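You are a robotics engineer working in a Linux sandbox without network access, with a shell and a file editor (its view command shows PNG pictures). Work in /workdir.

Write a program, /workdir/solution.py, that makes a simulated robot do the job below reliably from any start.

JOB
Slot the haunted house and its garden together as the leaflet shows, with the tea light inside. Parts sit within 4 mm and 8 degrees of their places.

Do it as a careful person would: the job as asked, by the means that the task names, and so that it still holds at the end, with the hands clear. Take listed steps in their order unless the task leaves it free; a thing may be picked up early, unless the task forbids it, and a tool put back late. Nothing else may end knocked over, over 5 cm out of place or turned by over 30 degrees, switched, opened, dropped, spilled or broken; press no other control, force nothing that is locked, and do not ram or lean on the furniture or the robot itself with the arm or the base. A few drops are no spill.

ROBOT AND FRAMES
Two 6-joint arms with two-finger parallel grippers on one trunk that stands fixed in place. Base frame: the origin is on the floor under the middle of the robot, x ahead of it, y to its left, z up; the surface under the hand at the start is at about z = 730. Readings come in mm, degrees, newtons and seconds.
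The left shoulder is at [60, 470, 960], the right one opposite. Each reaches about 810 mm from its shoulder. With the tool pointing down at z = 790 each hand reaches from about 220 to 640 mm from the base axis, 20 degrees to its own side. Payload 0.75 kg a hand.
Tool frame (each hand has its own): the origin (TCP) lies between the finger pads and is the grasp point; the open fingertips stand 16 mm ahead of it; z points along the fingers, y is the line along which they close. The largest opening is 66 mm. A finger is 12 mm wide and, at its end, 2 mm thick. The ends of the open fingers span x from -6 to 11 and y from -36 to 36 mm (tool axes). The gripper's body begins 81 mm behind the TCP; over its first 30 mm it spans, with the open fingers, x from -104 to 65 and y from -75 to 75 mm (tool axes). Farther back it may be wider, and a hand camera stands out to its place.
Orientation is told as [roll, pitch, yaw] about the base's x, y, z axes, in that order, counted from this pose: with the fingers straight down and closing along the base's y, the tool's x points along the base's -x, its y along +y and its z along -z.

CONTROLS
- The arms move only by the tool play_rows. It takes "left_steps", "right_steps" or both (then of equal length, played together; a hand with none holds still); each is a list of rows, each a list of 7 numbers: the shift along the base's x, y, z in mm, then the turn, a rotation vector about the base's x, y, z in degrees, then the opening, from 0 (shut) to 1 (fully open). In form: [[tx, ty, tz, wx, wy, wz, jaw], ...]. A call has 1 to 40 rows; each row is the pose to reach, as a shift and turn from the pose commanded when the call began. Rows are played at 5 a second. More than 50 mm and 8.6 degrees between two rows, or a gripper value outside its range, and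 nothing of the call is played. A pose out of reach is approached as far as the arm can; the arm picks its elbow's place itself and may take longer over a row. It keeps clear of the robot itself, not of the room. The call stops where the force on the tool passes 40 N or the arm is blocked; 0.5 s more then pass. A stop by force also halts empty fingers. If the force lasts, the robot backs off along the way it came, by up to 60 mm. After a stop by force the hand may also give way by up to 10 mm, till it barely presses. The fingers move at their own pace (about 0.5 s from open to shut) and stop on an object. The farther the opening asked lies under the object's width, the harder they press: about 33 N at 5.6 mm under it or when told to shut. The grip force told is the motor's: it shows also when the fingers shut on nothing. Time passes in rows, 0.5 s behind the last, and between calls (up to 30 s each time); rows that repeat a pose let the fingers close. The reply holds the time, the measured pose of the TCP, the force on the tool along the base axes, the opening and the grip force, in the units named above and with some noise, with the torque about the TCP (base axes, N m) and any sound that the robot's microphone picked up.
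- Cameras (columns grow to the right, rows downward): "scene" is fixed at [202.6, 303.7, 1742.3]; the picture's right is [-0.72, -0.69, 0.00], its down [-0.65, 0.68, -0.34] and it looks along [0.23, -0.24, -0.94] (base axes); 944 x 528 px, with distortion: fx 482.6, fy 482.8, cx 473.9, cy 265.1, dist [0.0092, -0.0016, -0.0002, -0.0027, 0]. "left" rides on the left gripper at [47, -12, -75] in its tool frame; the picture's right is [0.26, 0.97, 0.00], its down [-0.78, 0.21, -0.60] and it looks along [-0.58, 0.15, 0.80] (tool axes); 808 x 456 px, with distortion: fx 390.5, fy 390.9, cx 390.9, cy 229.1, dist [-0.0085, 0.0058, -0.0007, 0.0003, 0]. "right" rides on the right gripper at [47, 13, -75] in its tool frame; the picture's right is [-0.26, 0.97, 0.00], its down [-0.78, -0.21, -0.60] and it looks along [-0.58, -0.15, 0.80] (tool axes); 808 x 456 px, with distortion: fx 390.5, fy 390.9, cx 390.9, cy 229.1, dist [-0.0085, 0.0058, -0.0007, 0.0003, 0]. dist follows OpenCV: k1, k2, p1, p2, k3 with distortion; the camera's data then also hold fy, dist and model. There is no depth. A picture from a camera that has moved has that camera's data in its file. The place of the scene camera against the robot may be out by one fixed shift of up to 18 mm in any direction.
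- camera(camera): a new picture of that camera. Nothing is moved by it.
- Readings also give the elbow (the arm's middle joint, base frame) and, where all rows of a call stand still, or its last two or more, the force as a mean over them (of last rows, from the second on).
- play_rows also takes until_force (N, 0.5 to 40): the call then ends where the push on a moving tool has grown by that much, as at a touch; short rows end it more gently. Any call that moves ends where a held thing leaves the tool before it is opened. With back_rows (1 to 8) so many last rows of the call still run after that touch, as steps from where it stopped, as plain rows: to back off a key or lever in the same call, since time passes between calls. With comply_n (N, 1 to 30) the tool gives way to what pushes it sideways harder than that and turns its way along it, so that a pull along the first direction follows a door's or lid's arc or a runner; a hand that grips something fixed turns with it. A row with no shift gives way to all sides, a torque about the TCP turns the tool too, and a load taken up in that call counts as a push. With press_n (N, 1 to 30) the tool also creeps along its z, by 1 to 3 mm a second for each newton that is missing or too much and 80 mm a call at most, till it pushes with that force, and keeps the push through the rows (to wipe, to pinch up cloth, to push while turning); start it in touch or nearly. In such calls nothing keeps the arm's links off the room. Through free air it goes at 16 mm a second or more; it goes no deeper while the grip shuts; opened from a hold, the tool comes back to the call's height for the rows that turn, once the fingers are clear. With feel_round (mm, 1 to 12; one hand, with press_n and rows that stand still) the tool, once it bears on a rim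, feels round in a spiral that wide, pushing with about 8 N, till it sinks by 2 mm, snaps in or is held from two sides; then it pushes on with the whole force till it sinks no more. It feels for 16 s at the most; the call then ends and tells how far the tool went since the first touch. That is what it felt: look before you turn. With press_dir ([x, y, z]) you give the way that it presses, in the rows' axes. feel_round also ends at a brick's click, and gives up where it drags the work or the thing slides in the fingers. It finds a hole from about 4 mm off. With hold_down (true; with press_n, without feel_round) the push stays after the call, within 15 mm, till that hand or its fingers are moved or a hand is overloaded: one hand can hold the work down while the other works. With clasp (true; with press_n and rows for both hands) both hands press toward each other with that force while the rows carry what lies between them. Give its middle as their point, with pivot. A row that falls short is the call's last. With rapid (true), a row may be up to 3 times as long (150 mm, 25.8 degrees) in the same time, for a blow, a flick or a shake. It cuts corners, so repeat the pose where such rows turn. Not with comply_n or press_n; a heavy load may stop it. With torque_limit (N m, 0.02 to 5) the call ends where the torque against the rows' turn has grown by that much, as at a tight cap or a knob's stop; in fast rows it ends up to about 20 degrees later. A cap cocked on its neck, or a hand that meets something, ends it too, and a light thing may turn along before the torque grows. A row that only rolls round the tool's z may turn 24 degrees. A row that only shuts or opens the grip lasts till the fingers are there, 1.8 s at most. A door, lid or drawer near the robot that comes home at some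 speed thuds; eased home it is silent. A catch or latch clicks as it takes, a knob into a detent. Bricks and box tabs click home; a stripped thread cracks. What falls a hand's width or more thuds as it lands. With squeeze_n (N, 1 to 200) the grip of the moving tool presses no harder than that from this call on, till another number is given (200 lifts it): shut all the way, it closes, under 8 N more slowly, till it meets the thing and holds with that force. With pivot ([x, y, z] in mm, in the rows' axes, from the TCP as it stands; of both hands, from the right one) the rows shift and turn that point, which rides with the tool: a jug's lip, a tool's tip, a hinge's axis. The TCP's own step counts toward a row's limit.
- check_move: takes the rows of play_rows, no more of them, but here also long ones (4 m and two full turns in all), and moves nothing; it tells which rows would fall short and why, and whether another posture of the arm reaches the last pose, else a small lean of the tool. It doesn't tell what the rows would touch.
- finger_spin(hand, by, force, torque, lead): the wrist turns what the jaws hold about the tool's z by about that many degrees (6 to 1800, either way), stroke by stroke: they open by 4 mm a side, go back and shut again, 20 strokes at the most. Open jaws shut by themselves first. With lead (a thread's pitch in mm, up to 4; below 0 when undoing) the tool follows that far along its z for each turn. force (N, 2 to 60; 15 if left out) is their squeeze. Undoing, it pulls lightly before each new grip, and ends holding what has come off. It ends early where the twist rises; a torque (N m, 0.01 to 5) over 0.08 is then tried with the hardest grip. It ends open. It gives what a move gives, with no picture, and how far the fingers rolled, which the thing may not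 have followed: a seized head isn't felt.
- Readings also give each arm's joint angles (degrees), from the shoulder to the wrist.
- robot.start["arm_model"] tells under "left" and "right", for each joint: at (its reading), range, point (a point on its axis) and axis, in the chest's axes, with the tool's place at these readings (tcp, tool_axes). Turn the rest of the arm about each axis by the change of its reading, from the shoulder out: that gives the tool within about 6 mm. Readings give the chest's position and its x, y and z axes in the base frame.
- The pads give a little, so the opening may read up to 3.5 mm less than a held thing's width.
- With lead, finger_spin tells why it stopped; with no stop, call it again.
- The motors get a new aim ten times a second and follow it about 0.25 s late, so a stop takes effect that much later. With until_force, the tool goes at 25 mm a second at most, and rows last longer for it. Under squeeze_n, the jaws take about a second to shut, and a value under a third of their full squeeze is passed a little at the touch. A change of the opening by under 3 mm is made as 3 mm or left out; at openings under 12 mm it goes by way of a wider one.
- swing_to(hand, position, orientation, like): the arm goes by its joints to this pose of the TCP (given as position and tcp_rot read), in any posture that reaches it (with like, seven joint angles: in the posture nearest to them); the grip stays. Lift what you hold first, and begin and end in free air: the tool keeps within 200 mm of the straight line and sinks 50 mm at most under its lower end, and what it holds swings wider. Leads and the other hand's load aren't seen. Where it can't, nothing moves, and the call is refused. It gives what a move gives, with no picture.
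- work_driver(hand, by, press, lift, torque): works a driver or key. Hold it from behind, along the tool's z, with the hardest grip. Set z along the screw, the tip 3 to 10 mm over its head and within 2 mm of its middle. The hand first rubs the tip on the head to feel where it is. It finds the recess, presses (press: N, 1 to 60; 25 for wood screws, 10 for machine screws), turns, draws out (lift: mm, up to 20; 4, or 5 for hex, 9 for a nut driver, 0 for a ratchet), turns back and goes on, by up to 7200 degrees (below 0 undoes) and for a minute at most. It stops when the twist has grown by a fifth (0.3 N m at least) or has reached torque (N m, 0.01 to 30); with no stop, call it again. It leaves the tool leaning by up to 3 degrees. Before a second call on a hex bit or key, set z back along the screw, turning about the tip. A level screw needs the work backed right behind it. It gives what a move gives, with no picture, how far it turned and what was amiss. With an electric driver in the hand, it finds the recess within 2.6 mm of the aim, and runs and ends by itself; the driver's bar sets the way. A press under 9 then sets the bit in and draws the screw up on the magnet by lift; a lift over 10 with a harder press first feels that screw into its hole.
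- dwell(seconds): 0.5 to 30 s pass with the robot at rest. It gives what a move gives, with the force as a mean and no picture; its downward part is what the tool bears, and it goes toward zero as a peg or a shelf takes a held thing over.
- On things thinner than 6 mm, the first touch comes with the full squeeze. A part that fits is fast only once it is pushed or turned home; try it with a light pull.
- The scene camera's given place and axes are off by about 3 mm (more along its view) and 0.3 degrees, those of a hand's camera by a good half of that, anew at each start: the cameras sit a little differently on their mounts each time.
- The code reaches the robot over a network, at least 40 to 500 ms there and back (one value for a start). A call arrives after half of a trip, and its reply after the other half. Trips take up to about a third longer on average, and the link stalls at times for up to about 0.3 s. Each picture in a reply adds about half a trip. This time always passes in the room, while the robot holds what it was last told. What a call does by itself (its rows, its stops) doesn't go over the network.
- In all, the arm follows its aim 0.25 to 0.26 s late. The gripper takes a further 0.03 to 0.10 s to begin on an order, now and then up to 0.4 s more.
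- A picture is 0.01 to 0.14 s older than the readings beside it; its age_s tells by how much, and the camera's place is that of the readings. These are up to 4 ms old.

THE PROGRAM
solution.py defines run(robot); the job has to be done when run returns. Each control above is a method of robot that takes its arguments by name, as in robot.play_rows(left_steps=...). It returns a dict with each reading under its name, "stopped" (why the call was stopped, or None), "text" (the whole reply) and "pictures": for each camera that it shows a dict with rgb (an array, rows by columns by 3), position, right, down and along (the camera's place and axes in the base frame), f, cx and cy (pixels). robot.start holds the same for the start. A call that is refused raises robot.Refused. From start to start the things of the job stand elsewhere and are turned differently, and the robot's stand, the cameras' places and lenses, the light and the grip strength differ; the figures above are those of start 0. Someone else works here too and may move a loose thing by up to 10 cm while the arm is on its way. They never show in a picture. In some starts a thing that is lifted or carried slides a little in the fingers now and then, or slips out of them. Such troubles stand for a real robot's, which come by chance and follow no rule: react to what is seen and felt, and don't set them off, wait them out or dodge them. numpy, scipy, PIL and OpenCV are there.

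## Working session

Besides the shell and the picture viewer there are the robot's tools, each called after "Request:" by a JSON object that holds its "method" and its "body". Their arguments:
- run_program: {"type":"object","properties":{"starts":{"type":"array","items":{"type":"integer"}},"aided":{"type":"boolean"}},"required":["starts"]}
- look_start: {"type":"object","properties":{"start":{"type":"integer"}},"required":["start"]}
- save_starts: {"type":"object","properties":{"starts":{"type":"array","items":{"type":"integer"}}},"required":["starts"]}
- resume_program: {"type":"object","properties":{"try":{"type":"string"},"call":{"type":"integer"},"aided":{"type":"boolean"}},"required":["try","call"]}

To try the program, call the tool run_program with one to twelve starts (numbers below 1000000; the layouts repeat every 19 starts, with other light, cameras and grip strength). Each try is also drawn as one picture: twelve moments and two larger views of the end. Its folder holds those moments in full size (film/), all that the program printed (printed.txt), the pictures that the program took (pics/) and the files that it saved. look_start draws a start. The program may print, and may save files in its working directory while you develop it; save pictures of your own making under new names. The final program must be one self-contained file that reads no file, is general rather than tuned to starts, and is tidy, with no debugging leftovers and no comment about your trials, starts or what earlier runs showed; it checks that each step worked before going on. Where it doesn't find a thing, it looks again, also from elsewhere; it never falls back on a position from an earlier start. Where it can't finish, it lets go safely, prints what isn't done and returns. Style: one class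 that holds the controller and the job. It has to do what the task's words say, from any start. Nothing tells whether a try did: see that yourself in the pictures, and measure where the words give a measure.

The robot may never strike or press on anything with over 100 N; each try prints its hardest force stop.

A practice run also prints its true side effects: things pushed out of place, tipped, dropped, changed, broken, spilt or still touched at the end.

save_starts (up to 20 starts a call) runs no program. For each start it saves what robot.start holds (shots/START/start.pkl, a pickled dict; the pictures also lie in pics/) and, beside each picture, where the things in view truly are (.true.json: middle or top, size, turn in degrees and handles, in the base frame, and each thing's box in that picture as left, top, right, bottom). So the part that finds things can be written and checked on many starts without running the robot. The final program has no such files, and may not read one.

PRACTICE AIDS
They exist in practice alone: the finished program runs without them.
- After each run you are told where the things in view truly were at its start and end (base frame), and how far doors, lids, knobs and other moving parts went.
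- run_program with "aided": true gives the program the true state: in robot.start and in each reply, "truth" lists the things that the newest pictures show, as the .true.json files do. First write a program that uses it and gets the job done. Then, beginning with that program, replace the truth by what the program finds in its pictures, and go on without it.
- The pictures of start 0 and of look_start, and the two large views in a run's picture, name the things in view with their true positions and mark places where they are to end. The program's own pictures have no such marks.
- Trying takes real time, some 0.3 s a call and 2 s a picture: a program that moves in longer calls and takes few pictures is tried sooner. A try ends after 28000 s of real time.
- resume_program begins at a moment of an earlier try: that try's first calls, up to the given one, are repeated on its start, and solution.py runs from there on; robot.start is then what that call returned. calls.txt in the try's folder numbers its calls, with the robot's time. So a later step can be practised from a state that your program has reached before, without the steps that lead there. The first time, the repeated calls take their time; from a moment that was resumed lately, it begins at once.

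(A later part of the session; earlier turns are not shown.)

```bash
cd /workdir && cat src/h_job.py
```

```text
    # ---- keeping track of things

    def inspect(self, thing):
        """Whether a thing is about where it is thought to be; looks from another side if need be."""
        arm = self.idle_arm(world(thing)[:3, 3])
        anchors = [thing.parent] if self.is_set(thing) else []
        for _ in range(2):
            self.aim_at(arm, thing, anchors)
            if self.measure([self.look(arm)], [thing], search=24):
                return True
        return False

    def is_set(self, thing):
        return thing.parent is not None and root_of(thing) is self.base

    def seek(self, thing, reach):
        """Looks for a thing that stands by itself: round where it was, then farther out."""
        was, kind, rests = thing.local, thing.kind, thing.kind.rests
        centre = np.r_[carry(was, thing.shape.middle)[:2], self.mat]
        for view in itertools.chain(self.views_round(centre), self.survey_views(centre, reach)):
            searches = [(rests + kind.falls, self.mat - 3)]
            if thing.name not in BOARDS:
                boards = [self.base] + self.racks()
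                self.measure([view], [], boards)
                nearest = min(boards, key=lambda board: length(board.local[:3, 3] - centre))
                searches += [(rests + kind.falls, nearest.local[2, 3])]
            if is_card(thing):
                searches += [([(shift(-thing.home[:3, 3]) @ thing.home, kind.key)], thing.home[2, 3])]
            for search in searches:
                if self.spot(thing, view, *search):
                    attach(thing, self.board_under(thing) if is_card(thing) else None)
                    if self.inspect(thing):
                        return True
                thing.parent, thing.local = None, was
        return False

    def keep_track(self, thing):
        """Makes sure where a thing is. It may have been moved with its board, or by itself."""
        if self.inspect(thing):
            return
        board = root_of(thing)
        if board is not thing and (self.inspect(board) or self.seek(board, 160)):
            if self.inspect(thing):
                return
        loosen(thing)
        if not self.seek(thing, np.inf):
            raise RuntimeError(f"the {thing.name} is nowhere to be seen")

    def watch(self, arm, support):
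        """Places a held part against its support, with both cameras."""
        for _ in range(3):
            if self.measure([self.look(arm), self.look(arm.other)], [arm.held, support]):
                return
            self.aim_at(arm.other, arm.held, [support])
        raise RuntimeError(f"the {arm.held.name} isn't seen over the {support.name}")

    def find_in_hand(self, arm, then=None):
        """Sees with the other camera how a part lies in the fingers; it may have swivelled."""
        part, pose = arm.held, arm.held.local
        for swivels in ([0], sorted(range(-90, 91, 15), key=abs)):
            self.aim_at(arm.other, part, then=then)
            view = self.look(arm.other)
            for part.local in turn(Y, np.array(swivels)) @ pose:
                if self.measure([view], [part], (), 30, [(part, LOOSE_PLAY), self.freedom(part)]):
                    return
            part.local = pose
        raise RuntimeError(f"the {part.name} isn't seen in the {arm.side} hand")

    def like_turn(self, part, goal):
        """Of a goal's turns in which a part looks alike, the one nearest to the part's."""
        goals = goal @ part.kind.turns
        return goals[length(step_of(inverse(goals) @ world(part))[:, 3:]).argmin()]

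    def offset_from(self, part, goal):
        return step_of(inverse(self.like_turn(part, goal)) @ world(part))

    def has_entered(self, part, task):
        offset = self.offset_from(part, self.goal_of(task))
        room = 2.5 + offset[2] / 30 * bool(task.guide) + 5 * (task.name == "roof")
        return offset[2] < task.depth - 2 and length(offset[:2]) < room and length(offset[3:]) < 15

    def sits_in_place(self, part, task):
        """Whether a part is well within its bounds, both on its support and over the base."""
        for goal in (self.goal_of(task), self.ideal_of(task)):
            offset = self.offset_from(part, goal)
            middle = carry(moved(offset), part.shape.middle) - part.shape.middle
            spin = offset[3:5] if part.name == "tea light" else offset[3:]
            if max(length(middle), length(offset[:3])) > 3.5 or offset[2] > 2 or length(spin) > 6:
                return False
        return True

    # ---- taking hold, and letting go

    def way_out(self, arm, hand, obstacles):
        """A pose near a given one that has more room, and a free straight way from it."""
        ways, lengths = unit([Z, Z - hand[:3, 2] * 1.01, -hand[:3, 2]]), np.arange(6, 80, 6)
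        poses = (shift(ways[:, None] * lengths[:, None]) @ hand).reshape(-1, 4, 4)
        gaps = gaps_between(gripper(round(arm.width)), poses, obstacles, 14)
        gaps = np.where(joint_room(joints_for(arm.side, poses)) > -4, gaps, -99).reshape(3, -1)
        worth = gaps + 5 * np.sqrt(np.clip(np.minimum.accumulate(gaps, axis=1) + 1, 0, 9)) - lengths / 20
        worth += 3 * np.minimum(1, np.minimum.accumulate(gaps, axis=1))
        return poses[worth.argmax()]

    def grip(self, arm, part, style, hold):
        """Closes the fingers on a part, with the hand at a pose in the part's frame."""
        giver = self.holder_of(part)
        self.set_opening(arm, style.opening)
        obstacles = self.obstacles(None) + (self.bodies(giver) if giver else [])
        above = inverse(world(part)) @ shift(7 * style.pinch * Z) @ world(part) @ hold
        stand_off = inverse(world(part)) @ self.way_out(arm, world(part) @ above, obstacles)
        self.travel(arm, joints_for(arm.side, world(part) @ stand_off))
        free = [(part, GIVEN_PLAY)] if giver else None
        if not self.measure([self.look(arm)], [], [part], 24, free) and not giver:
            raise RuntimeError(f"the {part.name} isn't where it was")
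        poses = between(world(part) @ stand_off, world(part) @ above,
                        (0, 0, 0.1, 0.25, 0.4, 0.55, 0.7, 0.8, 0.9, 0.96, 1))
        if style.pinch:
            self.trace(arm, np.vstack([poses, straddling(world(part) @ hold, style)]), True)
            self.glide(arm, shift(-0.7 * Z) @ world(arm.hand), touching=True)
        else:
            self.trace(arm, poses)
        arm.opening, arm.style = 0, style
        self.send(arm, [arm.command], squeeze_n=style.squeeze)
        if not self.holds_on(arm) or arm.width > style.opening - 1.5:
            self.let_go(arm, style.opening)
            raise RuntimeError(f"the {arm.side} hand missed the {part.name}")

    def holds_on(self, arm):
        return arm.width > max(0.8, arm.style.width - 7)

    def carry_off(self, arm, part, grasp):
        arm.held, arm.grip.local = part, PADS
        part.parent, part.local = arm.grip, inverse(grasp @ PADS)

    def let_go(self, arm, opening):
        """Eases off, opens the fingers and draws them clear."""
        self.glide(arm, world(arm.hand), touching=True)
        arm.held = None
        self.set_opening(arm, opening)
        obstacles = self.obstacles(None) + self.bodies(arm.other)
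        self.glide(arm, self.way_out(arm, world(arm.hand), obstacles), 3)

    def lift(self, arm, board):
        """Lifts a gripped part; a card is rocked as it rises, lest its board come along."""
        part, hand = arm.held, world(arm.hand)
        rises = np.r_[0, 0, 0, 0, np.linspace(0.5, 13, 14), 17, 22, 27, LIFT]
        rocks = np.sin(np.arange(len(rises)) * np.pi / 2) * (rises < 11) * 0.6 * is_card(part)
        rocking = about(world(part)[:3, 3], turn(Z, rocks))
        self.trace(arm, shift(rises[:, None] * Z) @ rocking @ hand, True)
        if board and not (self.measure([self.look(arm)], [], [board]) or self.inspect(board)):
            self.glide(arm, hand, 2, True)
            self.let_go(arm, arm.style.opening)
            attach(part, board)
            raise RuntimeError(f"the {board.name} came along with the {part.name}")

    def drag(self, board, goal):
        """Slides the base by its rim, or a rack by one of its cards."""
        self.keep_track(board)
        handles = [board] if board is self.base else [t for t in self.things if t.parent is board]
        motion, options = goal @ inverse(board.local), []
        for handle in handles:
            for start in self.starts(handle)[:2]:
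                holds = start.twists @ start.style.grasps
                hands = world(handle) @ holds
                costs = (start.costs + awkwardness(start.arm.side, motion @ hands, LIFT)
                         + (hands[:, 2, 3] - self.mat) / 20
                         + length(hands[:, :2, 3] - board.local[:2, 3]) / 50)
                options.append((costs.min(), start.arm, handle, holds[costs.argmin()]))
        cost, arm, handle, hold = min(options, key=lambda option: option[0])
        if not np.isfinite(cost):
            raise RuntimeError(f"no hand can slide the {board.name}")
        self.grip(arm, handle, handle.kind.styles[0], hold)
        aim = world(arm.hand)
        for _ in range(2):
            start, rest = world(arm.hand), goal[:3, 3] - board.local[:3, 3]
            swing = (heading(goal[:2, 0]) - heading(board.local[:2, 0]) + 180) % 360 - 180
            if length(rest[:2]) < 5 and abs(swing) < 3:
                break
            aim = shift(rest * (1, 1, 0)) @ about(board.local[:3, 3], turn(Z, swing)) @ aim
            self.glide(arm, aim, 2.5, True)
            gone = world(arm.hand) @ inverse(start)
            gone = shift((world(arm.hand) - start)[:3, 3] * (1, 1, 0)) @ about(start[:3, 3], turn(Z, heading(gone[:2, 0])))
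            board.local = gone @ board.local
            if not self.measure([self.look(arm)], [], [board], 24):
                break
        self.let_go(arm, arm.style.opening)
        for thing in [board] + self.loose_parts():
            if gaps_between(board.shape, board.local[None], [thing])[0] < 3:
                self.keep_track(thing)

    def hand_over(self, giver, posture, take):
        taker, part = giver.other, giver.held
        self.travel(giver, posture)
        self.find_in_hand(giver, joints_for(taker.side, world(part) @ take @ BACKED_OFF))
        self.grip(taker, part, part.kind.styles[0], take)
        self.carry_off(taker, part, take)
        self.let_go(giver, giver.style.opening)

    # ---- setting a part

    def carry_through(self, arm, goal, poses):
        """Takes a held part through poses over a goal; tells how high above it the part ends."""
        self.trace(arm, goal @ poses @ inverse(self.in_hand(arm)), True)
        return (inverse(goal) @ world(arm.held))[2, 3]

    def nest(self, arm, goal, entry, attempt):
        """Works the held part's foot into its hole, by the handiest corner or by the next one."""
        part, obstacles = arm.held, self.obstacles(arm.held) + self.bodies(arm.other)

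        def cost(corner):
            poses = goal @ nesting(part.kind.peg, corner, entry)[(6, 19), :]
            hands = poses @ inverse(self.in_hand(arm))
            gap = min(gaps_between(gripper(round(arm.width)), hands, obstacles, 10).min(),
                      7 + gaps_between(part.shape, poses[:1], obstacles, 10)[0])
            lever = abs(inverse(self.in_hand(arm))[0, 3] - corner[0] * part.kind.peg.toe[0])
            return strain(joints_for(arm.side, hands)).sum() + 12 / max(0.1, gap) + lever / 30

        rated = sorted((cost(corner), corner) for corner in itertools.product((-1, 1), repeat=2))
        handy = [corner for price, corner in rated if price <= rated[0][0] + 6]
        poses = nesting(part.kind.peg, handy[attempt % len(handy)], entry, 1 + attempt / 8)
        now = inverse(goal) @ world(part)
        return self.carry_through(arm, goal, np.vstack([between(now, poses[0], (0, 0.5)), poses]))

    def work_down(self, arm, goal, sway):
        """Lowers the held part in short stretches, swaying it, for as long as it sinks."""
        rise, beat = (inverse(goal) @ world(arm.held))[2, 3], np.arange(11) * np.pi / 2
        sways = sway * np.minimum(1, np.arange(11)[::-1] / 3)
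        while True:
            rises = np.linspace(rise - 1, max(rise - 14, -2.5), 11)
            poses = (shift(np.c_[sways * np.sin(beat * 0.6), sways * np.sin(beat), rises])
                     @ turn(Z, 0.5 * sways * np.sin(beat * 0.75)))
            rise = self.carry_through(arm, goal, poses)
            if rises[-1] < -2 or rise > rises[-1] + 7:
                return

    def true_up(self, arm, goal):
        """Slides the roof along its ridge, by itself or by the part in its chimney."""
        aim = shift(0.5 * Z) @ world(arm.hand)
        for _ in range(5):
            self.glide(arm, aim, 1, True)
            miss = (inverse(goal) @ world(arm.held))[1, 3]
            if abs(miss) < 0.7:
                return
            aim = shift(-miss * goal[:3, 1]) @ aim

    def seat(self, arm, task):
        """Brings a held part over its place and works it home, while the other hand watches."""
        part, support, entry = arm.held, self.named(task.on), task.depth
        guide = self.named(task.guide or task.on)
        twist = self.holds(part, self.goal_of(task), self.as_held(arm), task)[arm.side].twists[0]
        entered = self.has_entered(part, task)
        if not entered:
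            hover = shift((entry + HOVER) * Z) @ self.goal_of(task) @ twist
            self.travel(arm, joints_for(arm.side, hover @ inverse(self.in_hand(arm))))
        self.aim_at(arm.other, part, [support if entered else guide])
        self.watch(arm, support if entered else guide)
        for attempt in range(6):
            goal = self.goal_of(task) @ twist
            before, entered = self.offset_from(part, goal), self.has_entered(part, task)
            if not entered and part.kind.peg and entry:
                entered = self.nest(arm, goal, entry, attempt) < entry - 1.5
            elif not entered:
                mouth = self.like_turn(part, world(guide) @ turn(Z, 90)) if task.guide else goal
                heights = np.r_[before[2], max(before[2], entry + 8), entry + 6, entry + 4]
                self.carry_through(arm, mouth, shift(heights[:, None] * Z))
                entered = True
            ideal = self.like_turn(part, self.ideal_of(task))
            if entered:
                self.work_down(arm, ideal, min(attempt / 2, 1.5))
            if entered and task.slides:
                self.true_up(arm, ideal)
            self.watch(arm, support if self.has_entered(part, task) else guide)
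            offset = self.offset_from(part, self.goal_of(task))
            at_rest = abs(offset[2] - before[2]) < 0.8
            if task.slides and attempt < 3 and abs(self.offset_from(part, self.ideal_of(task))[1]) > 1.6:
                continue
            if offset[2] < (2.2 if at_rest else 1.2) and length(offset[:2]) < 2.5:
                return
        raise RuntimeError(f"the {part.name} doesn't go home")

    def release(self, arm, support):
        part = arm.held
        attach(part, support)
        part.play = SLOTTED_PLAY if support else LOOSE_PLAY
        openings = (arm.style.opening, (arm.style.opening + arm.style.snug) // 2)
        roomy = [opening for opening in openings
                 if crowding(world(arm.hand)[None], LIFT, opening, self.obstacles(part))[0] < 1.5]
        self.let_go(arm, max(roomy + [arm.style.snug]))
        if not self.measure([self.look(arm.other)], [part]):
            self.keep_track(part)

    def make_room(self, part, task, cost):
        """Slides a rack if that makes a part in it or behind it much easier to fetch."""
        rack = min(self.racks(), key=lambda rack: length((world(part) - rack.local)[:3, 3]))
        if (min(start.costs.min() for start in self.starts(part)) > 5 + 5 * lies_flat(part)
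                and any(thing.parent is rack and not lies_flat(thing) for thing in self.things)):
            pose = self.best_rack_pose(rack, part, task, cost)
            if pose is not None:
                self.drag(rack, pose)
                return True
        return False

    def advance(self, part, task):
        """Does the next thing that brings a part nearer to its place."""
        plan, holder = self.plan(part, task), self.holder_of(part)
        if not holder and self.make_room(part, task, plan.cost):
            return
        if not np.isfinite(plan.cost):
            raise RuntimeError(f"no grasp takes the {part.name} to its place")
        arm, style = plan.start.arm, plan.start.style
        if not holder:
            board, grasp = part.parent, style.grasps[plan.index]
            self.grip(arm, part, style, plan.start.twists[plan.index] @ grasp)
            self.carry_off(arm, part, grasp)
            if not (plan.way == "straight" and self.has_entered(part, task)):
                self.lift(arm, None if style.pinch else board)
        if plan.way == "handover":
            self.hand_over(arm, plan.posture, plan.take)
        elif plan.way == "stopover":
            self.seat(arm, plan.task)
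            self.release(arm, self.base if is_card(part) else None)
        else:
            self.seat(arm, task)
            self.release(arm, self.named(task.on))

    def recover(self, task):
        """After a mishap: draws the hands clear, and sees what they still hold."""
        for arm in self.arms:
            part = arm.held
            if part and not self.holds_on(arm):
                loosen(part)
                low = carry(part.local, part.shape.cloud)[:, 2].min()
                arm.held, part.local = None, shift((self.mat + 2 - low) * Z) @ part.local
            if not arm.held:
                self.let_go(arm, max(arm.opening, min(FULL_OPENING, round(arm.width) + 16)))
        for arm in filter(lambda arm: arm.held, self.arms):
            low = carry(world(arm.held), arm.held.shape.cloud)[:, 2].min()
            rise = np.clip(self.goal_of(task)[2, 3] + task.depth + LIFT - low, 1, task.depth + LIFT)
            self.glide(arm, shift(rise * Z) @ world(arm.hand), 3, True)
            self.take_command(arm)
            self.find_in_hand(arm)
            self.keep_track(self.named(task.on))

    def persist(self, action, task):
        """Repeats an action till it tells that it is done, and recovers from mishaps on the way."""
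        shaken = False
        for _ in range(12):
            try:
                if shaken:
                    self.recover(task)
                shaken = False
                if action():
                    return
            except Exception as mishap:
                print(f"At the {task.name}: {mishap}.")
                shaken = True
        raise RuntimeError(f"the {task.name} doesn't get to its place")

    def set_part(self, task):
        taken = [part for number, part in self.set_parts.items() if number != task.number]
        part = max((thing for thing in self.things
                    if thing.name == task.name and not any(thing is other for other in taken)),
                   key=lambda thing: abs(world(thing)[1, 3]))

        def is_home():
            return not self.holder_of(part) and self.sits_in_place(part, task)

        def go_on():
            if not self.holder_of(part):
                self.keep_track(part)
            if not is_home():
                self.advance(part, task)
            return is_home()

        self.persist(go_on, task)
        attach(part, self.named(task.on))
        self.set_parts[task.number] = part

    def place_base(self):
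        pose = self.best_base_pose()
        if pose is not None:
            self.drag(self.base, pose)
        return True

    def check_work(self):
        """Looks the set parts over from both sides, and strikes off those that have shifted."""
        views, shifted = [], []
        for arm in self.arms:
            self.aim_at(arm, self.base)
            views.append(self.look(arm))
            self.park(arm)
        for task in LEAFLET[1:]:
            part = self.set_parts[task.number]
            if not (self.measure(views, [part], search=0) and self.sits_in_place(part, task)
                    or self.inspect(part) and self.sits_in_place(part, task)):
                shifted.append((task, part))
        for task, part in shifted:
            if not (task.slides and self.has_entered(part, task)
                    and any(other.on == task.name for other, _ in shifted)):
                del self.set_parts[task.number]
        return True

    def get_ready(self):
        if not self.things:
            for arm in self.arms:
                self.take_command(arm)
            self.find_base()
        if self.mat is None:
            self.calibrate()
        self.survey()
        return True

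    def assemble(self):
        for _ in range(3):
            for task in LEAFLET:
                if task.number not in self.set_parts:
                    if len(self.set_parts) == 1:
                        self.persist(self.place_base, task)
                    self.set_part(task)
            self.persist(self.check_work, LEAFLET[-1])
            if len(self.set_parts) == len(LEAFLET):
                return

    def put_down(self, arm):
        """Lays a held part on the mat, where there is room."""
        part, hand = arm.held, world(arm.hand)
        low = min(carry(world(part), part.shape.cloud)[:, 2].min(), hand[2, 3] - FINGERTIP)
        steps = grid(range(280, 520, 20), range(-400, 401, 20), [self.mat + LIFT])
        steps -= (*hand[:2, 3], low)
        joints = joints_for(arm.side, shift(steps[np.argsort(length(steps))]) @ hand)
        joints = joints[joint_room(joints) > 0]
        self.travel(arm, *joints[self.clearance(arm, joints, self.obstacles(part)) > LIFT - 8][:5])
        self.glide(arm, shift((1 - LIFT) * Z) @ world(arm.hand), 3, True)
        loosen(part)
        self.let_go(arm, arm.style.opening)

    def run(self):
        try:
            self.persist(self.get_ready, LEAFLET[0])
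            self.assemble()
        except RuntimeError as mishap:
            print(f"Stopping: {mishap}.")
        for arm in self.arms:
            try:
                if arm.held:
                    self.put_down(arm)
                self.park(arm)
            except Exception as mishap:
                print(f"The {arm.side} hand isn't clear: {mishap}.")
        undone = [task.name for task in LEAFLET if task.number not in self.set_parts]
        print("Not done: " + ", ".join(undone) + "." if undone else "All parts are in their places.")


def run(robot):
    HouseBuilder(robot).run()
```

```bash
cd /workdir && cat src/f_job.py
```

```text
# ------------------------------------------------------------------- the job

TABLE_HEIGHT, MAT = 730.0, 9.0
BACKED_OFF, PADS = shift(-36 * Z), shift((2.5, 0, 8))
NUDGE, DETOUR = 42.0, 6.0
# How far a frame may be out before a fit: along its three axes, then about them.
BOARD_PLAY = np.array([4, 4, 3, 0.7, 0.7, 2])
LOOSE_PLAY = np.array([6, 6, 6, 1.5, 1.5, 6])
FALLEN_PLAY = np.array([6, 6, 6, 8, 8, 8])
SLOTTED_PLAY = np.array([1.5, 1.5, 1, 2, 0.7, 1])
GRIP_PLAY = np.array([4, 1, 4, 0.7, 5, 0.7])
GIVEN_PLAY = np.array([2, 2, 2, 0.5, 0.5, 0.5])
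OWN_VIEW_PLAY = np.array([0.5, 0.5, 0.5, 0.15, 0.15, 0.15])
OTHER_VIEW_PLAY = np.array([3, 3, 3, 0.7, 0.7, 0.7])
# Joint offsets, joint flex per N m, and the camera's seat on its mount.
CALIBRATION_PLAY = np.array([0.7, 1.2, 1.2, 1.5, 1.5, 3, 0.01, 0.15, 0.3, 0.7, 0.7, 0.01,
                             1.2, 1.2, 1.2, 0.15, 0.15, 0.15])


def loosen(thing):
    """Lets a thing stand by itself, where it is."""
    attach(thing, None)
    thing.play = BOARD_PLAY if thing.name in BOARDS else FALLEN_PLAY if is_card(thing) else LOOSE_PLAY


class HouseBuilder:
    """The controller of both arms, and the job. A step that goes wrong raises RuntimeError."""

    def __init__(self, robot):
        self.robot, self.random, self.kinds = robot, np.random.default_rng(0), kinds()
        self.arms = [self.make_arm(side) for side in MIRROR]
        self.arms[0].other, self.arms[1].other = self.arms[::-1]
        self.note(robot.start)
        self.things, self.set_parts = [], {}
        self.base, self.floor, self.mat = self.new_thing("base"), floor_at(TABLE_HEIGHT + 150), None

    def make_arm(self, side):
        picture, hand = self.robot.start["pictures"][side], frame(side + " hand")
        mount = inverse(read_pose(self.robot.start, side)) @ picture_pose(picture)
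        blank = make_view(picture, mount, 1, [])
        return Record(hand=hand, side=side, grip=frame("grip", hand, PADS), held=None, command=None,
                      style=None,
                      opening=FULL_OPENING, read_mount=mount, mount=mount, gain=np.ones(3),
                      lens=blank.lens, size=blank.size, calibration=np.zeros(18),
                      lag=np.zeros((2, 6)))

    # ---- moving

    def locate(self, arm, read):
        arm.read = joints_for(arm.side, read)
        arm.joints = arm.read + joint_errors(arm.side, arm.calibration, arm.read)
        arm.hand.local = tool_pose(arm.side, arm.joints)

    def note(self, reply):
        for arm in self.arms:
            self.locate(arm, read_pose(reply, arm.side))
            arm.width, arm.angles = reply[arm.side + "_grip_width"], reply[arm.side + "_joint angles"]

    def lag_of(self, arm, joints, ways):
        return joint_lag(arm.side, joints, ways) + arm.lag[0] + ways * arm.lag[1]

    def take_command(self, arm):
        """Commands the pose that the arm rests in, so that rows have a known origin."""
        arm.command = tool_pose(arm.side, arm.read - self.lag_of(arm, arm.read, 0))
        angles = Rotation.from_matrix((arm.command @ TOOL_DOWN)[:3, :3]).as_euler("xyz", degrees=True)
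        try:
            self.note(self.robot.swing_to(hand=arm.side, position=arm.command[:3, 3].tolist(),
                                          orientation=angles.tolist(), like=list(arm.angles)))
        except self.robot.Refused:
            pass

    def send(self, arm, poses, **options):
        """Plays commanded poses as rows, in as many calls as they need."""
        queue = []
        for start, end in zip([arm.command, *poses], poses):
            size = step_of(inverse(start) @ end)
            count = 1 + int(max(length(size[:3]) / 45, length(size[3:]) / 7))
            queue += list(between(start, end, np.arange(1, count + 1) / count))
        while queue:
            batch = np.array(queue[:40])
            spins = step_of(batch @ inverse(arm.command))[:, 3:]
            count = np.argmax(np.r_[length(spins) > 120, True])
            rows = np.c_[batch[:, :3, 3] - arm.command[:3, 3], spins,
                         np.full(len(batch), arm.opening / FULL_OPENING)][:count]
            reply = self.robot.play_rows(**{arm.side + "_steps": rows.round(4).tolist()}, **options)
            self.note(reply)
            arm.command, queue = batch[count - 1], queue[count:]
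            short = [key for key in reply if "out of reach" in key]
            if reply["stopped"] or short:
                self.take_command(arm)
                raise RuntimeError(f"the {arm.side} arm stopped: {reply['stopped'] or reply[short[0]]}")

    def follow(self, arm, path, touching=False):
        """Moves along true joint angles, one set a row, leading each joint by its lag."""
        if np.isnan(path).any():
            raise RuntimeError(f"the {arm.side} arm doesn't reach that far")
        path, ways = np.vstack([arm.joints, path]), [np.zeros(6)]
        for change in np.diff(path, axis=0):
            ways.append(np.clip(ways[-1] + change / 0.04, -1, 1))
        ways[0] = 0.8 * ways[min(2, len(ways) - 1)]
        read = path - joint_errors(arm.side, arm.calibration, path)
        read = path - joint_errors(arm.side, arm.calibration, read)
        self.send(arm, tool_pose(arm.side, read - self.lag_of(arm, read, np.array(ways))))
        if not touching:
            miss = np.clip(arm.joints - path[-1], -0.5, 0.5) * (np.abs(ways[-1]) > 0.99)
            arm.lag += 0.2 * np.array([miss, miss * ways[-1]])

    def trace(self, arm, poses, touching=False):
        self.follow(arm, joints_for(arm.side, np.asarray(poses)), touching)

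    def glide(self, arm, pose, pitch=4.0, touching=False):
        """Moves the hand straight to a pose, so many mm a row."""
        size = step_of(inverse(world(arm.hand)) @ pose)
        count = 1 + int(max(length(size[:3]), 2 * length(size[3:])) / pitch)
        shares = np.r_[np.arange(0.5, count), count] / count
        self.trace(arm, between(world(arm.hand), pose, shares), touching)

    def set_opening(self, arm, opening):
        if opening != arm.opening:
            arm.opening = opening
            self.send(arm, [arm.command])

    # ---- finding a way

    def bodies(self, arm, joints=None):
        joints = arm.joints if joints is None else joints
        return [frame("gripper", None, tool_pose(arm.side, joints), shape=gripper(round(arm.width))),
                frame("forearm", None, joint_frames(arm.side, joints)[2], shape=FOREARM_BULK)]

    def obstacles(self, but):
        """All but one thing, and but what rides on it while it is carried."""
        load = but if but and self.holder_of(but) else None
        return [self.floor, STAND] + [thing for thing in self.things
                                      if thing is not but and not rides_on(thing, load)]

    def in_hand(self, arm):
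        return inverse(world(arm.hand)) @ world(arm.held)

    def clearance(self, arm, joints, obstacles, enough=ROOMY):
        hands = tool_pose(arm.side, joints)
        movers = [(gripper(round(arm.width)), hands),
                  (FOREARM_BULK, joint_frames(arm.side, joints)[2])]
        if arm.held:
            movers.append((arm.held.shape, hands @ self.in_hand(arm)))
        return np.min([gaps_between(model, poses, obstacles, enough) for model, poses in movers], axis=0)

    def rows_through(self, arm, corners):
        """Joint angles along straight lines between postures, eased at both ends."""
        fine = np.vstack([np.linspace(a, b, 25) for a, b in zip(corners, corners[1:])])
        hands = tool_pose(arm.side, fine)
        sizes = step_of(inverse(hands[:-1]) @ hands[1:])
        efforts = np.max([length(sizes[:, :3]) / 32, length(sizes[:, 3:]) / 6.5,
                          np.abs(np.diff(fine, axis=0)).max(1) / 8], axis=0)
        done = np.r_[0, np.cumsum(efforts + 1e-6)]
        paces = np.r_[0.2, 0.5, np.ones(int(done[-1])), 0.6, 0.3, 0.1]
        marks = np.cumsum(paces) / paces.sum() * done[-1]
        return np.stack([np.interp(marks, done, angles) for angles in fine.T], axis=1)

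    def slowed(self, arm, path, gaps):
        """The same path, with shorter rows where it passes close to things."""
        steps = length(np.diff(tool_pose(arm.side, path)[:, :3, 3], axis=0))
        counts = np.ceil(steps / (6 + 1.2 * np.clip(np.minimum(gaps[:-1], gaps[1:]), 0, None)))
        return np.vstack([path[0], *(np.linspace(a, b, int(count) + 1)[1:]
                                     for a, b, count in zip(path, path[1:], counts))])

    def find_path(self, arm, goal):
        """A free way to a posture: straight, or over poses above its two ends. None if none."""
        obstacles = self.obstacles(arm.held) + self.bodies(arm.other)
        ends = np.array([arm.joints, goal])
        hands, gaps = tool_pose(arm.side, ends), self.clearance(arm, ends, obstacles, 25)
        inward = unit((shoulder(arm.side) - hands[:, :3, 3]) * (1, 1, 0))
        best, best_slack, spread = None, -np.inf, self.random.uniform
        for attempt in range(60 if gaps[1] > 0 else 0):
            rises = spread(0, 220, (2, 1)) if attempt > 4 else 40 * attempt
            offsets = rises * (Z + inward * spread(0, 0.2 + attempt / 25, (2, 1)))
            offsets += self.random.normal(0, attempt, (2, 3)) - hands[:, :3, 2] * (attempt % 3) * 30
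            vias = joints_for(arm.side, shift(offsets) @ hands)
            path = self.rows_through(arm, [arm.joints, *vias[joint_room(vias) > -4], goal])
            away = length(tool_pose(arm.side, path)[:, None, :3, 3] - hands[:, :3, 3])
            found = self.clearance(arm, path, obstacles, 25)
            slack = (found - np.minimum(25, (gaps + 0.3 * away).min(1))).min()
            least = np.minimum(6, (gaps - 1.5 + 0.1 * away).min(1))
            if slack > best_slack and (found > least).all():
                best, best_slack = self.slowed(arm, path, found), slack
            if best_slack > -2 - attempt / 4:
                break
        return best

    def travel(self, arm, *goals):
        """Goes to the first of some postures that it has a free way to. An idle other arm steps
        aside where it must."""
        idle = not arm.other.held
        for goal in filter(lambda joints: joint_room(joints) > -4, goals):
            crowded = idle and self.clearance(arm, goal[None], self.bodies(arm.other))[0] < 45
            path = None if crowded else self.find_path(arm, goal)
            if path is None and idle:
                self.park(arm.other)
                path, idle = self.find_path(arm, goal), False
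            if path is not None:
                return self.follow(arm, path)
        raise RuntimeError(f"the {arm.side} arm finds no free way")

    def park(self, arm):
        pose = shift((330, -340 * MIRROR[arm.side], 1040)) @ TOOL_DOWN
        path = self.find_path(arm, joints_for(arm.side, pose))
        if path is not None:
            self.follow(arm, path)

    # ---- looking

    def look(self, arm):
        picture = self.robot.camera(camera=arm.side)["pictures"][arm.side]
        self.locate(arm, picture_pose(picture) @ inverse(arm.read_mount))
        view = make_view(picture, world(arm.hand) @ arm.mount, arm.gain,
                         self.bodies(arm) + self.bodies(arm.other))
        view.side = arm.side
        return view

    def viewpoints(self, arm, focus, near, far, count=30):
        """Free postures with the camera on a point, the handiest first."""
        tries, spread, found = 4000, self.random.uniform, []
        outward = heading(focus - shoulder(arm.side))
        hands = (turn(Z, outward + spread(-80, 80, tries)) @ turn(Y, -spread(-20, 88, tries))
                 @ TOOL_DOWN @ turn(Z, spread(-180, 180, tries)))
        sights = (hands @ arm.mount)[:, :3, :3] @ unit((0, -0.15, 1))
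        eyes = focus - sights * spread(near, far, (tries, 1))
        hands[:, :3, 3] = eyes - hands[:, :3, :3] @ arm.mount[:3, 3]
        joints = joints_for(arm.side, hands)
        costs = strain(joints) + np.abs(joints - arm.joints).max(1) / 60 + spread(0, 2, tries)
        for some in np.array_split(joints[np.argsort(costs)[:np.isfinite(costs).sum()]], 12):
            some = some[self.clearance(arm, some, self.obstacles(arm.held), 26) > 25]
            if arm.other.held:
                some = some[self.clearance(arm, some, self.bodies(arm.other), 41) > 40]
            found += list(some)
            if len(found) >= count:
                break
        if not found:
            raise RuntimeError(f"the {arm.side} camera gets no view")
        return np.array(found[:count])

    def idle_arm(self, point):
        """The empty hand that is nearest to a point."""
        arm = self.arms[int(point[1] < 0)]
        return arm.other if arm.held else arm

    def holder_of(self, thing):
        return next((arm for arm in self.arms if arm.held is thing), None)

    def freedom(self, thing):
        return (thing.parent, GRIP_PLAY) if self.holder_of(thing) else (thing, thing.play)

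    def aim_at(self, arm, thing, anchors=(), then=None):
        """Takes the camera to where it will place a thing best, by itself or against anchors."""
        def doubt(joints):
            view = self.foresee(arm, joints)
            free = [(thing, (3, 3, 3, 1, 3, 1))] + [(view, OTHER_VIEW_PLAY)] * bool(anchors)
            detour = sum(np.abs(joints - end).max() for end in (arm.joints, then) if end is not None)
            return foreseen_doubt(view, [thing, *anchors], self.things, free) + detour / 1200

        self.set_opening(arm, FULL_OPENING)
        focus = carry(world(thing), thing.shape.middle * (0.4 if anchors else 1))
        near = 110 + thing.shape.radius
        choices = self.viewpoints(arm, focus, near, near + (150 if arm.other.held else 100), 40)
        self.travel(arm, *sorted(choices, key=doubt)[:4])

    def measure(self, views, needed, around=(), search=16, free=None):
        """Fits things, with all on the same boards, to views; the first view sets the frame.
        Unless the pictures agree with the fit, all stays as it was."""
        roots = [root_of(thing) for thing in (*needed, *around)]
        targets = sorted((thing for thing in self.things if any(rides_on(thing, root) for root in roots)),
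                         key=lambda thing: id(root_of(thing)))
        free = (free or [self.freedom(thing) for thing in targets]) + [
            (view, OWN_VIEW_PLAY if view.side == views[0].side else OTHER_VIEW_PLAY) for view in views[1:]]
        before = [node.local for node, _ in free]
        result = fit(views, targets, self.things, free, search)
        good = all(count >= 20 and share > 0.45
                   for count, share in (agreement(result, thing) for thing in (*needed, None)))
        for (node, _), local in zip(free, before):
            if not good or not any(rides_on(thing, node) for thing in (*needed, *around)):
                node.local = local
        return result if good else None

    def recognise(self, thing, views, tiles, attitudes, key=None):
        """Puts a thing at its likeliest place in the views, and tells how well it fits there."""
        others, best = [other for other in self.things if not rides_on(other, thing)], (0, thing.local)
        found = sorted((sighting for view in views
                        for sighting in sightings(view, thing, others, tiles, attitudes, key)[:3]),
                       key=lambda sighting: -sighting[0])
        twins = [carry(world(other), other.shape.middle) for other in others
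                 if other.name == thing.name]
        for _, thing.local in found[:3]:
            result = fit(views, [thing], others + [thing], [(thing, thing.play)], 0, (7, 5, 3, 2))
            if all(length(carry(thing.local, thing.shape.middle) - twin) > 15 for twin in twins):
                best = max(best, (rating_of(result, thing), thing.local), key=lambda rated: rated[0])
        rating, thing.local = best
        return rating

    def yaws(self, thing, span, pose):
        """A pose turned about the upright, in steps fine enough for the thing to be recognised."""
        reach = length(carry(pose, thing.shape.cloud)[:, :2]).max()
        count = int(np.radians(span) * reach / (1.7 * max(3, thing.shape.radius / 25))) + 1
        return turn(Z, ((np.arange(count) + 0.5) / count - 0.5) * span) @ pose

    def bench_tiles(self, z):
        return grid(np.arange(220, 780, TILE), np.arange(-810, 811, TILE), [z])

    def foresee(self, arm, joints):
        """The view that a posture would give, without its picture."""
        camera = tool_pose(arm.side, joints) @ arm.mount
        return frame("view", None, camera, lens=arm.lens, size=arm.size, screens=screens_for(
            camera, self.bodies(arm, joints) + self.bodies(arm.other)))

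    def shown_in(self, view, spots):
        """Whether a view shows spots on the bench whole, with the room above them."""
        eye = world(view)[:3, 3]
        around = (spots + np.array([(30, 0, 0), (-30, 0, 0), (0, 30, 0), (0, -30, 0), (0, 0, 70)])[:, None])
        around = around.reshape(-1, 3)
        clear = in_frame(view, pixels(view, around)) & ~hidden_by_robot(view, around)
        aslant = length((spots - eye)[:, :2]) > 70
        return clear.reshape(5, -1).all(0) & aslant & (length(spots - eye) < 460)

    def survey_views(self, centre, reach=np.inf):
        """Pictures that cover the bench, from a centre outward."""
        unseen = grid(np.arange(270, 700, 42), np.arange(-660, 661, 44), [centre[2]])
        unseen = unseen[length(unseen - centre) < reach]
        while len(unseen):
            remoteness = length((unseen - centre) * (1, 0.7, 1))
            spot, worth = unseen[remoteness.argmin()], np.exp((remoteness.min() - remoteness) / 150)
            arm, seen = self.idle_arm(spot), length(unseen - spot) < 1
            try:
                self.set_opening(arm, FULL_OPENING)
                self.travel(arm, max(self.viewpoints(arm, spot, 290, 390, 40), key=lambda joints:
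                                     worth @ self.shown_in(self.foresee(arm, joints), unseen)))
                view = self.look(arm)
                seen |= self.shown_in(view, unseen)
                yield view
            except RuntimeError:
                seen = length(unseen - spot) < 60
            unseen = unseen[~seen]

    def views_round(self, focus):
        """Pictures of a point: from above, then from sides that are as unlike as can be."""
        arm, sights = self.idle_arm(focus), []
        self.set_opening(arm, FULL_OPENING)
        for _ in range(4):
            choices = self.viewpoints(arm, focus, 260, 330, 150)
            alongs = unit(focus - (tool_pose(arm.side, choices) @ arm.mount)[:, :3, 3])
            novelty = np.min([angle_between(alongs, sight) for sight in sights] or 0, axis=0)
            self.travel(arm, *choices[np.argsort(0.6 * angle_between(alongs, -Z) - novelty)[:5]])
            sights.append(unit(focus - (world(arm.hand) @ arm.mount)[:3, 3]))
            yield self.look(arm)

    # ---- finding the base, and calibrating the arms on it

    def find_base(self):
        ground, self.base.play = TABLE_HEIGHT + MAT, 3 * BOARD_PLAY
        if not any(self.spot(self.base, view, self.base.kind.rests, ground)
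                   for view in self.survey_views(np.array([470, 0, ground]))):
            raise RuntimeError("the base is nowhere to be seen")
        self.things.append(self.base)

    def sight_base(self, arm):
        """The base's pose in the camera, with its weights; None where it isn't seen well."""
        view, pose = self.look(arm), self.base.local
        attitudes = self.yaws(self.base, 16, turn(Z, heading(pose[:2, 0])))
        result = (self.recognise(self.base, [view], [pose[:3, 3]], attitudes) > 0.5
                  and self.measure([view], [self.base], search=0))
        seen, self.base.local = inverse(world(view)) @ self.base.local, pose
        if not result:
            return None
        lawn = carry(world(view) @ seen, grid(np.arange(-135, 140, 15), (-60, -15, 15, 90), [0]))
        lawn = pixels(view, lawn[~hidden_by_robot(view, lawn)])
        colour = np.median(sample(view.rgb, lawn[in_frame(view, lawn)][None])[0], axis=0)
        doubt = inverse(result.information) + np.diag((0.3, 0.3, 0.3, 0.08, 0.08, 0.08)) ** 2
        return Record(arm=arm, read=arm.read, seen=seen, gain=arm.gain * colour / GREEN,
                      weights=np.linalg.cholesky(inverse(doubt)).T)

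    def solve_calibration(self, sights):
        def base_at(values):
            return shift(values[36:39]) @ turn(Z, values[39])

        def misses(values):
            found = [values[:36] / np.tile(CALIBRATION_PLAY, 2),
                     [(values[38] - TABLE_HEIGHT - MAT - SLAB) / 3]]
            for arm, calibration in zip(self.arms, values[:36].reshape(2, 18)):
                own = [sight for sight in sights if sight.arm is arm]
                if own:
                    read, seen, weights = (np.array([getattr(sight, key) for sight in own])
                                           for key in ("read", "seen", "weights"))
                    cameras = (tool_pose(arm.side, read + joint_errors(arm.side, calibration, read))
                               @ arm.read_mount @ moved(calibration[12:]))
                    found.append((weights @ step_of(inverse(cameras @ seen) @ base_at(values))[..., None]).ravel())
            return np.concatenate(found)

        start = np.r_[self.arms[0].calibration, self.arms[1].calibration,
                      self.base.local[:3, 3], heading(self.base.local[:2, 0])]
        values = least_squares(misses, start, loss="soft_l1", f_scale=2).x
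        self.base.local = base_at(values)
        for arm, arm.calibration in zip(self.arms, values[:36].reshape(2, 18)):
            arm.mount = arm.read_mount @ moved(arm.calibration[12:])
            self.locate(arm, tool_pose(arm.side, arm.read))

    def calibrate(self):
        """Each camera looks at the base from postures as unlike as can be."""
        sights = []
        for arm in self.arms:
            tried, own = [], []
            while len(own) < 7:
                if len(tried) == 14:
                    raise RuntimeError(f"the {arm.side} camera doesn't see the base well")
                focus = carry(self.base.local, np.r_[self.random.uniform(-40, 40, 2), 0])
                choices = self.viewpoints(arm, focus, 200, 330, 80)
                choices = choices[(tool_pose(arm.side, choices) @ arm.mount)[:, 2, 2] < -0.6]
                novelty = np.min([length((choices - joints) * (2, 2, 2, 1, 1, 0.7))
                                  for joints in tried or [arm.joints]], axis=0)
                self.travel(arm, *choices[np.argsort(-novelty if tried else novelty)[:5]])
                tried.append(arm.joints)
                sight = self.sight_base(arm)
                if sight:
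                    own.append(sight)
                    arm.gain = np.median([sight.gain for sight in own], axis=0)
                    self.solve_calibration(sights + own)
            sights += own
            self.park(arm)
        self.base.play = BOARD_PLAY
        self.mat, self.base.home = self.base.local[2, 3] - SLAB, self.base.local

    # ---- finding the parts

    def racks(self):
        return [thing for thing in self.things if thing.name == "rack"]

    def missing(self):
        names = [task.name for task in LEAFLET] + ["rack", "rack", "leaflet"]
        for thing in self.things:
            if thing.name in names:
                names.remove(thing.name)
        return names

    def new_thing(self, name):
        kind, play = self.kinds[name], BOARD_PLAY if name in BOARDS else LOOSE_PLAY
        return frame(name, shape=kind.shape, kind=kind, play=play)

    def find_cards(self, rack, views):
        """Takes the best fitting cards in a rack one by one, as the front ones hide others."""
        tiles = carry(rack.local, grid((-38, 38), (-76, 0, 76), [0]))
        while True:
            rated = []
            for name in dict.fromkeys(self.missing()):
                part = self.new_thing(name)
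                if is_card(part):
                    part.play = SLOTTED_PLAY * (2, 2, 1, 1, 1, 1)
                    sunk = -10 - min(0, part.shape.cloud[:, 2].min() * 10 / TAB)
                    attitude = shift(sunk * Z) @ turn(Z, heading(rack.local[:2, 0]) + 90)
                    rated.append((self.recognise(part, views, tiles, [attitude]), part))
            count = len(self.things)
            for rating, part in sorted(rated, key=lambda pair: -pair[0]):
                spot = part.local[:3, 3]
                if rating > 0.55 and all(length((spot - world(other)[:3, 3])[:2]) > 35
                                         for other in self.things if other.parent is rack):
                    part.home, part.play = part.local, SLOTTED_PLAY
                    attach(part, rack)
                    self.things.append(part)
            if len(self.things) == count:
                return

    def read_rack(self, rack):
        """Looks at the faces of a rack's cards from two sides."""
        arm, views = self.arms[int(rack.local[1, 3] < 0)], []
        front = rack.local[:3, 0] * -np.sign(rack.local[0, 0])
        for sideways in (-0.3, 0.3):
            wanted = -(front + Z + sideways * rack.local[:3, 1])
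            focus = carry(rack.local, 25 * Z)
            choices = self.viewpoints(arm, focus, 240, 320, 80)
            cameras = tool_pose(arm.side, choices) @ arm.mount
            askew = angle_between(cameras[:, :3, 2], wanted) + 40 * (1 - np.abs(cameras[:, :3, 0] @ rack.local[:3, 1]))
            self.travel(arm, *choices[np.argsort(askew)[:5]])
            views.append(self.look(arm))
        attitudes = self.yaws(rack, 10, turn(Z, heading(rack.local[:2, 0])))
        if self.recognise(rack, views, [rack.local[:3, 3]], attitudes) > 0.4:
            self.find_cards(rack, views)
        if not any(thing.parent is rack for thing in self.things):
            self.things.remove(rack)
        return views

    def spot(self, thing, view, rests, ground):
        """Whether a view shows a thing in one of some rests, on a top of that height."""
        tiles, best = self.bench_tiles(ground), (0.52, None)
        for pose, key in rests:
            span = 360 / len(thing.kind.turns) if pose[2, 2] > 0.99 else 360
            if thing.name == "leaflet":
                tiles, span = tiles[tiles[:, 0] > self.base.local[0, 3] + 100], 16
            rating = self.recognise(thing, [view], tiles, self.yaws(thing, span, pose), key)
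            best = max(best, (rating, thing.local), key=lambda rated: rated[0])
        if best[1] is not None:
            thing.local = best[1]
        return best[1] is not None

    def board_under(self, thing):
        spot = np.r_[carry(world(thing), thing.shape.middle)[:2], self.mat + SLAB / 2]
        return next((board for board in [self.base] + self.racks()
                     if distance_to(board.shape, carry(inverse(board.local), spot[None])) < 0), None)

    def stands_free(self, thing):
        """Whether a thing lies clear of the boards, rather than in one of them."""
        boards = [other for other in self.things if other.name in ("base", "rack")]
        low = carry(thing.local, thing.shape.cloud)
        low = low[low[:, 2] < low[:, 2].min() + 2] * (1, 1, 0) + (self.mat + SLAB / 2) * Z
        return all((distance_to(board.shape, carry(inverse(board.local), low)) < -4).mean() < 0.3
                   for board in boards)

    def survey(self):
        """Looks over the bench till every thing is found, and a second time if need be."""
        for again in (False, True):
            for first in self.survey_views(self.base.local[:3, 3] - SLAB * Z):
                views = [first]
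                for view in views:
                    for thing in map(self.new_thing, reversed(self.missing())):
                        rests = thing.kind.rests + thing.kind.falls * again
                        if self.spot(thing, view, rests, self.mat - 3) and self.stands_free(thing):
                            thing.home = thing.local
                            self.things.append(thing)
                            views += self.read_rack(thing) if thing.name == "rack" else []
                if not any(self.kinds[name].rests or again for name in self.missing()):
                    break
            for rack in self.racks() * 2:
                if self.missing():
                    self.read_rack(rack)
            if not self.missing():
                self.floor = floor_at(self.mat)
                return
        raise RuntimeError("nowhere to be seen: " + ", ".join(self.missing()))
```

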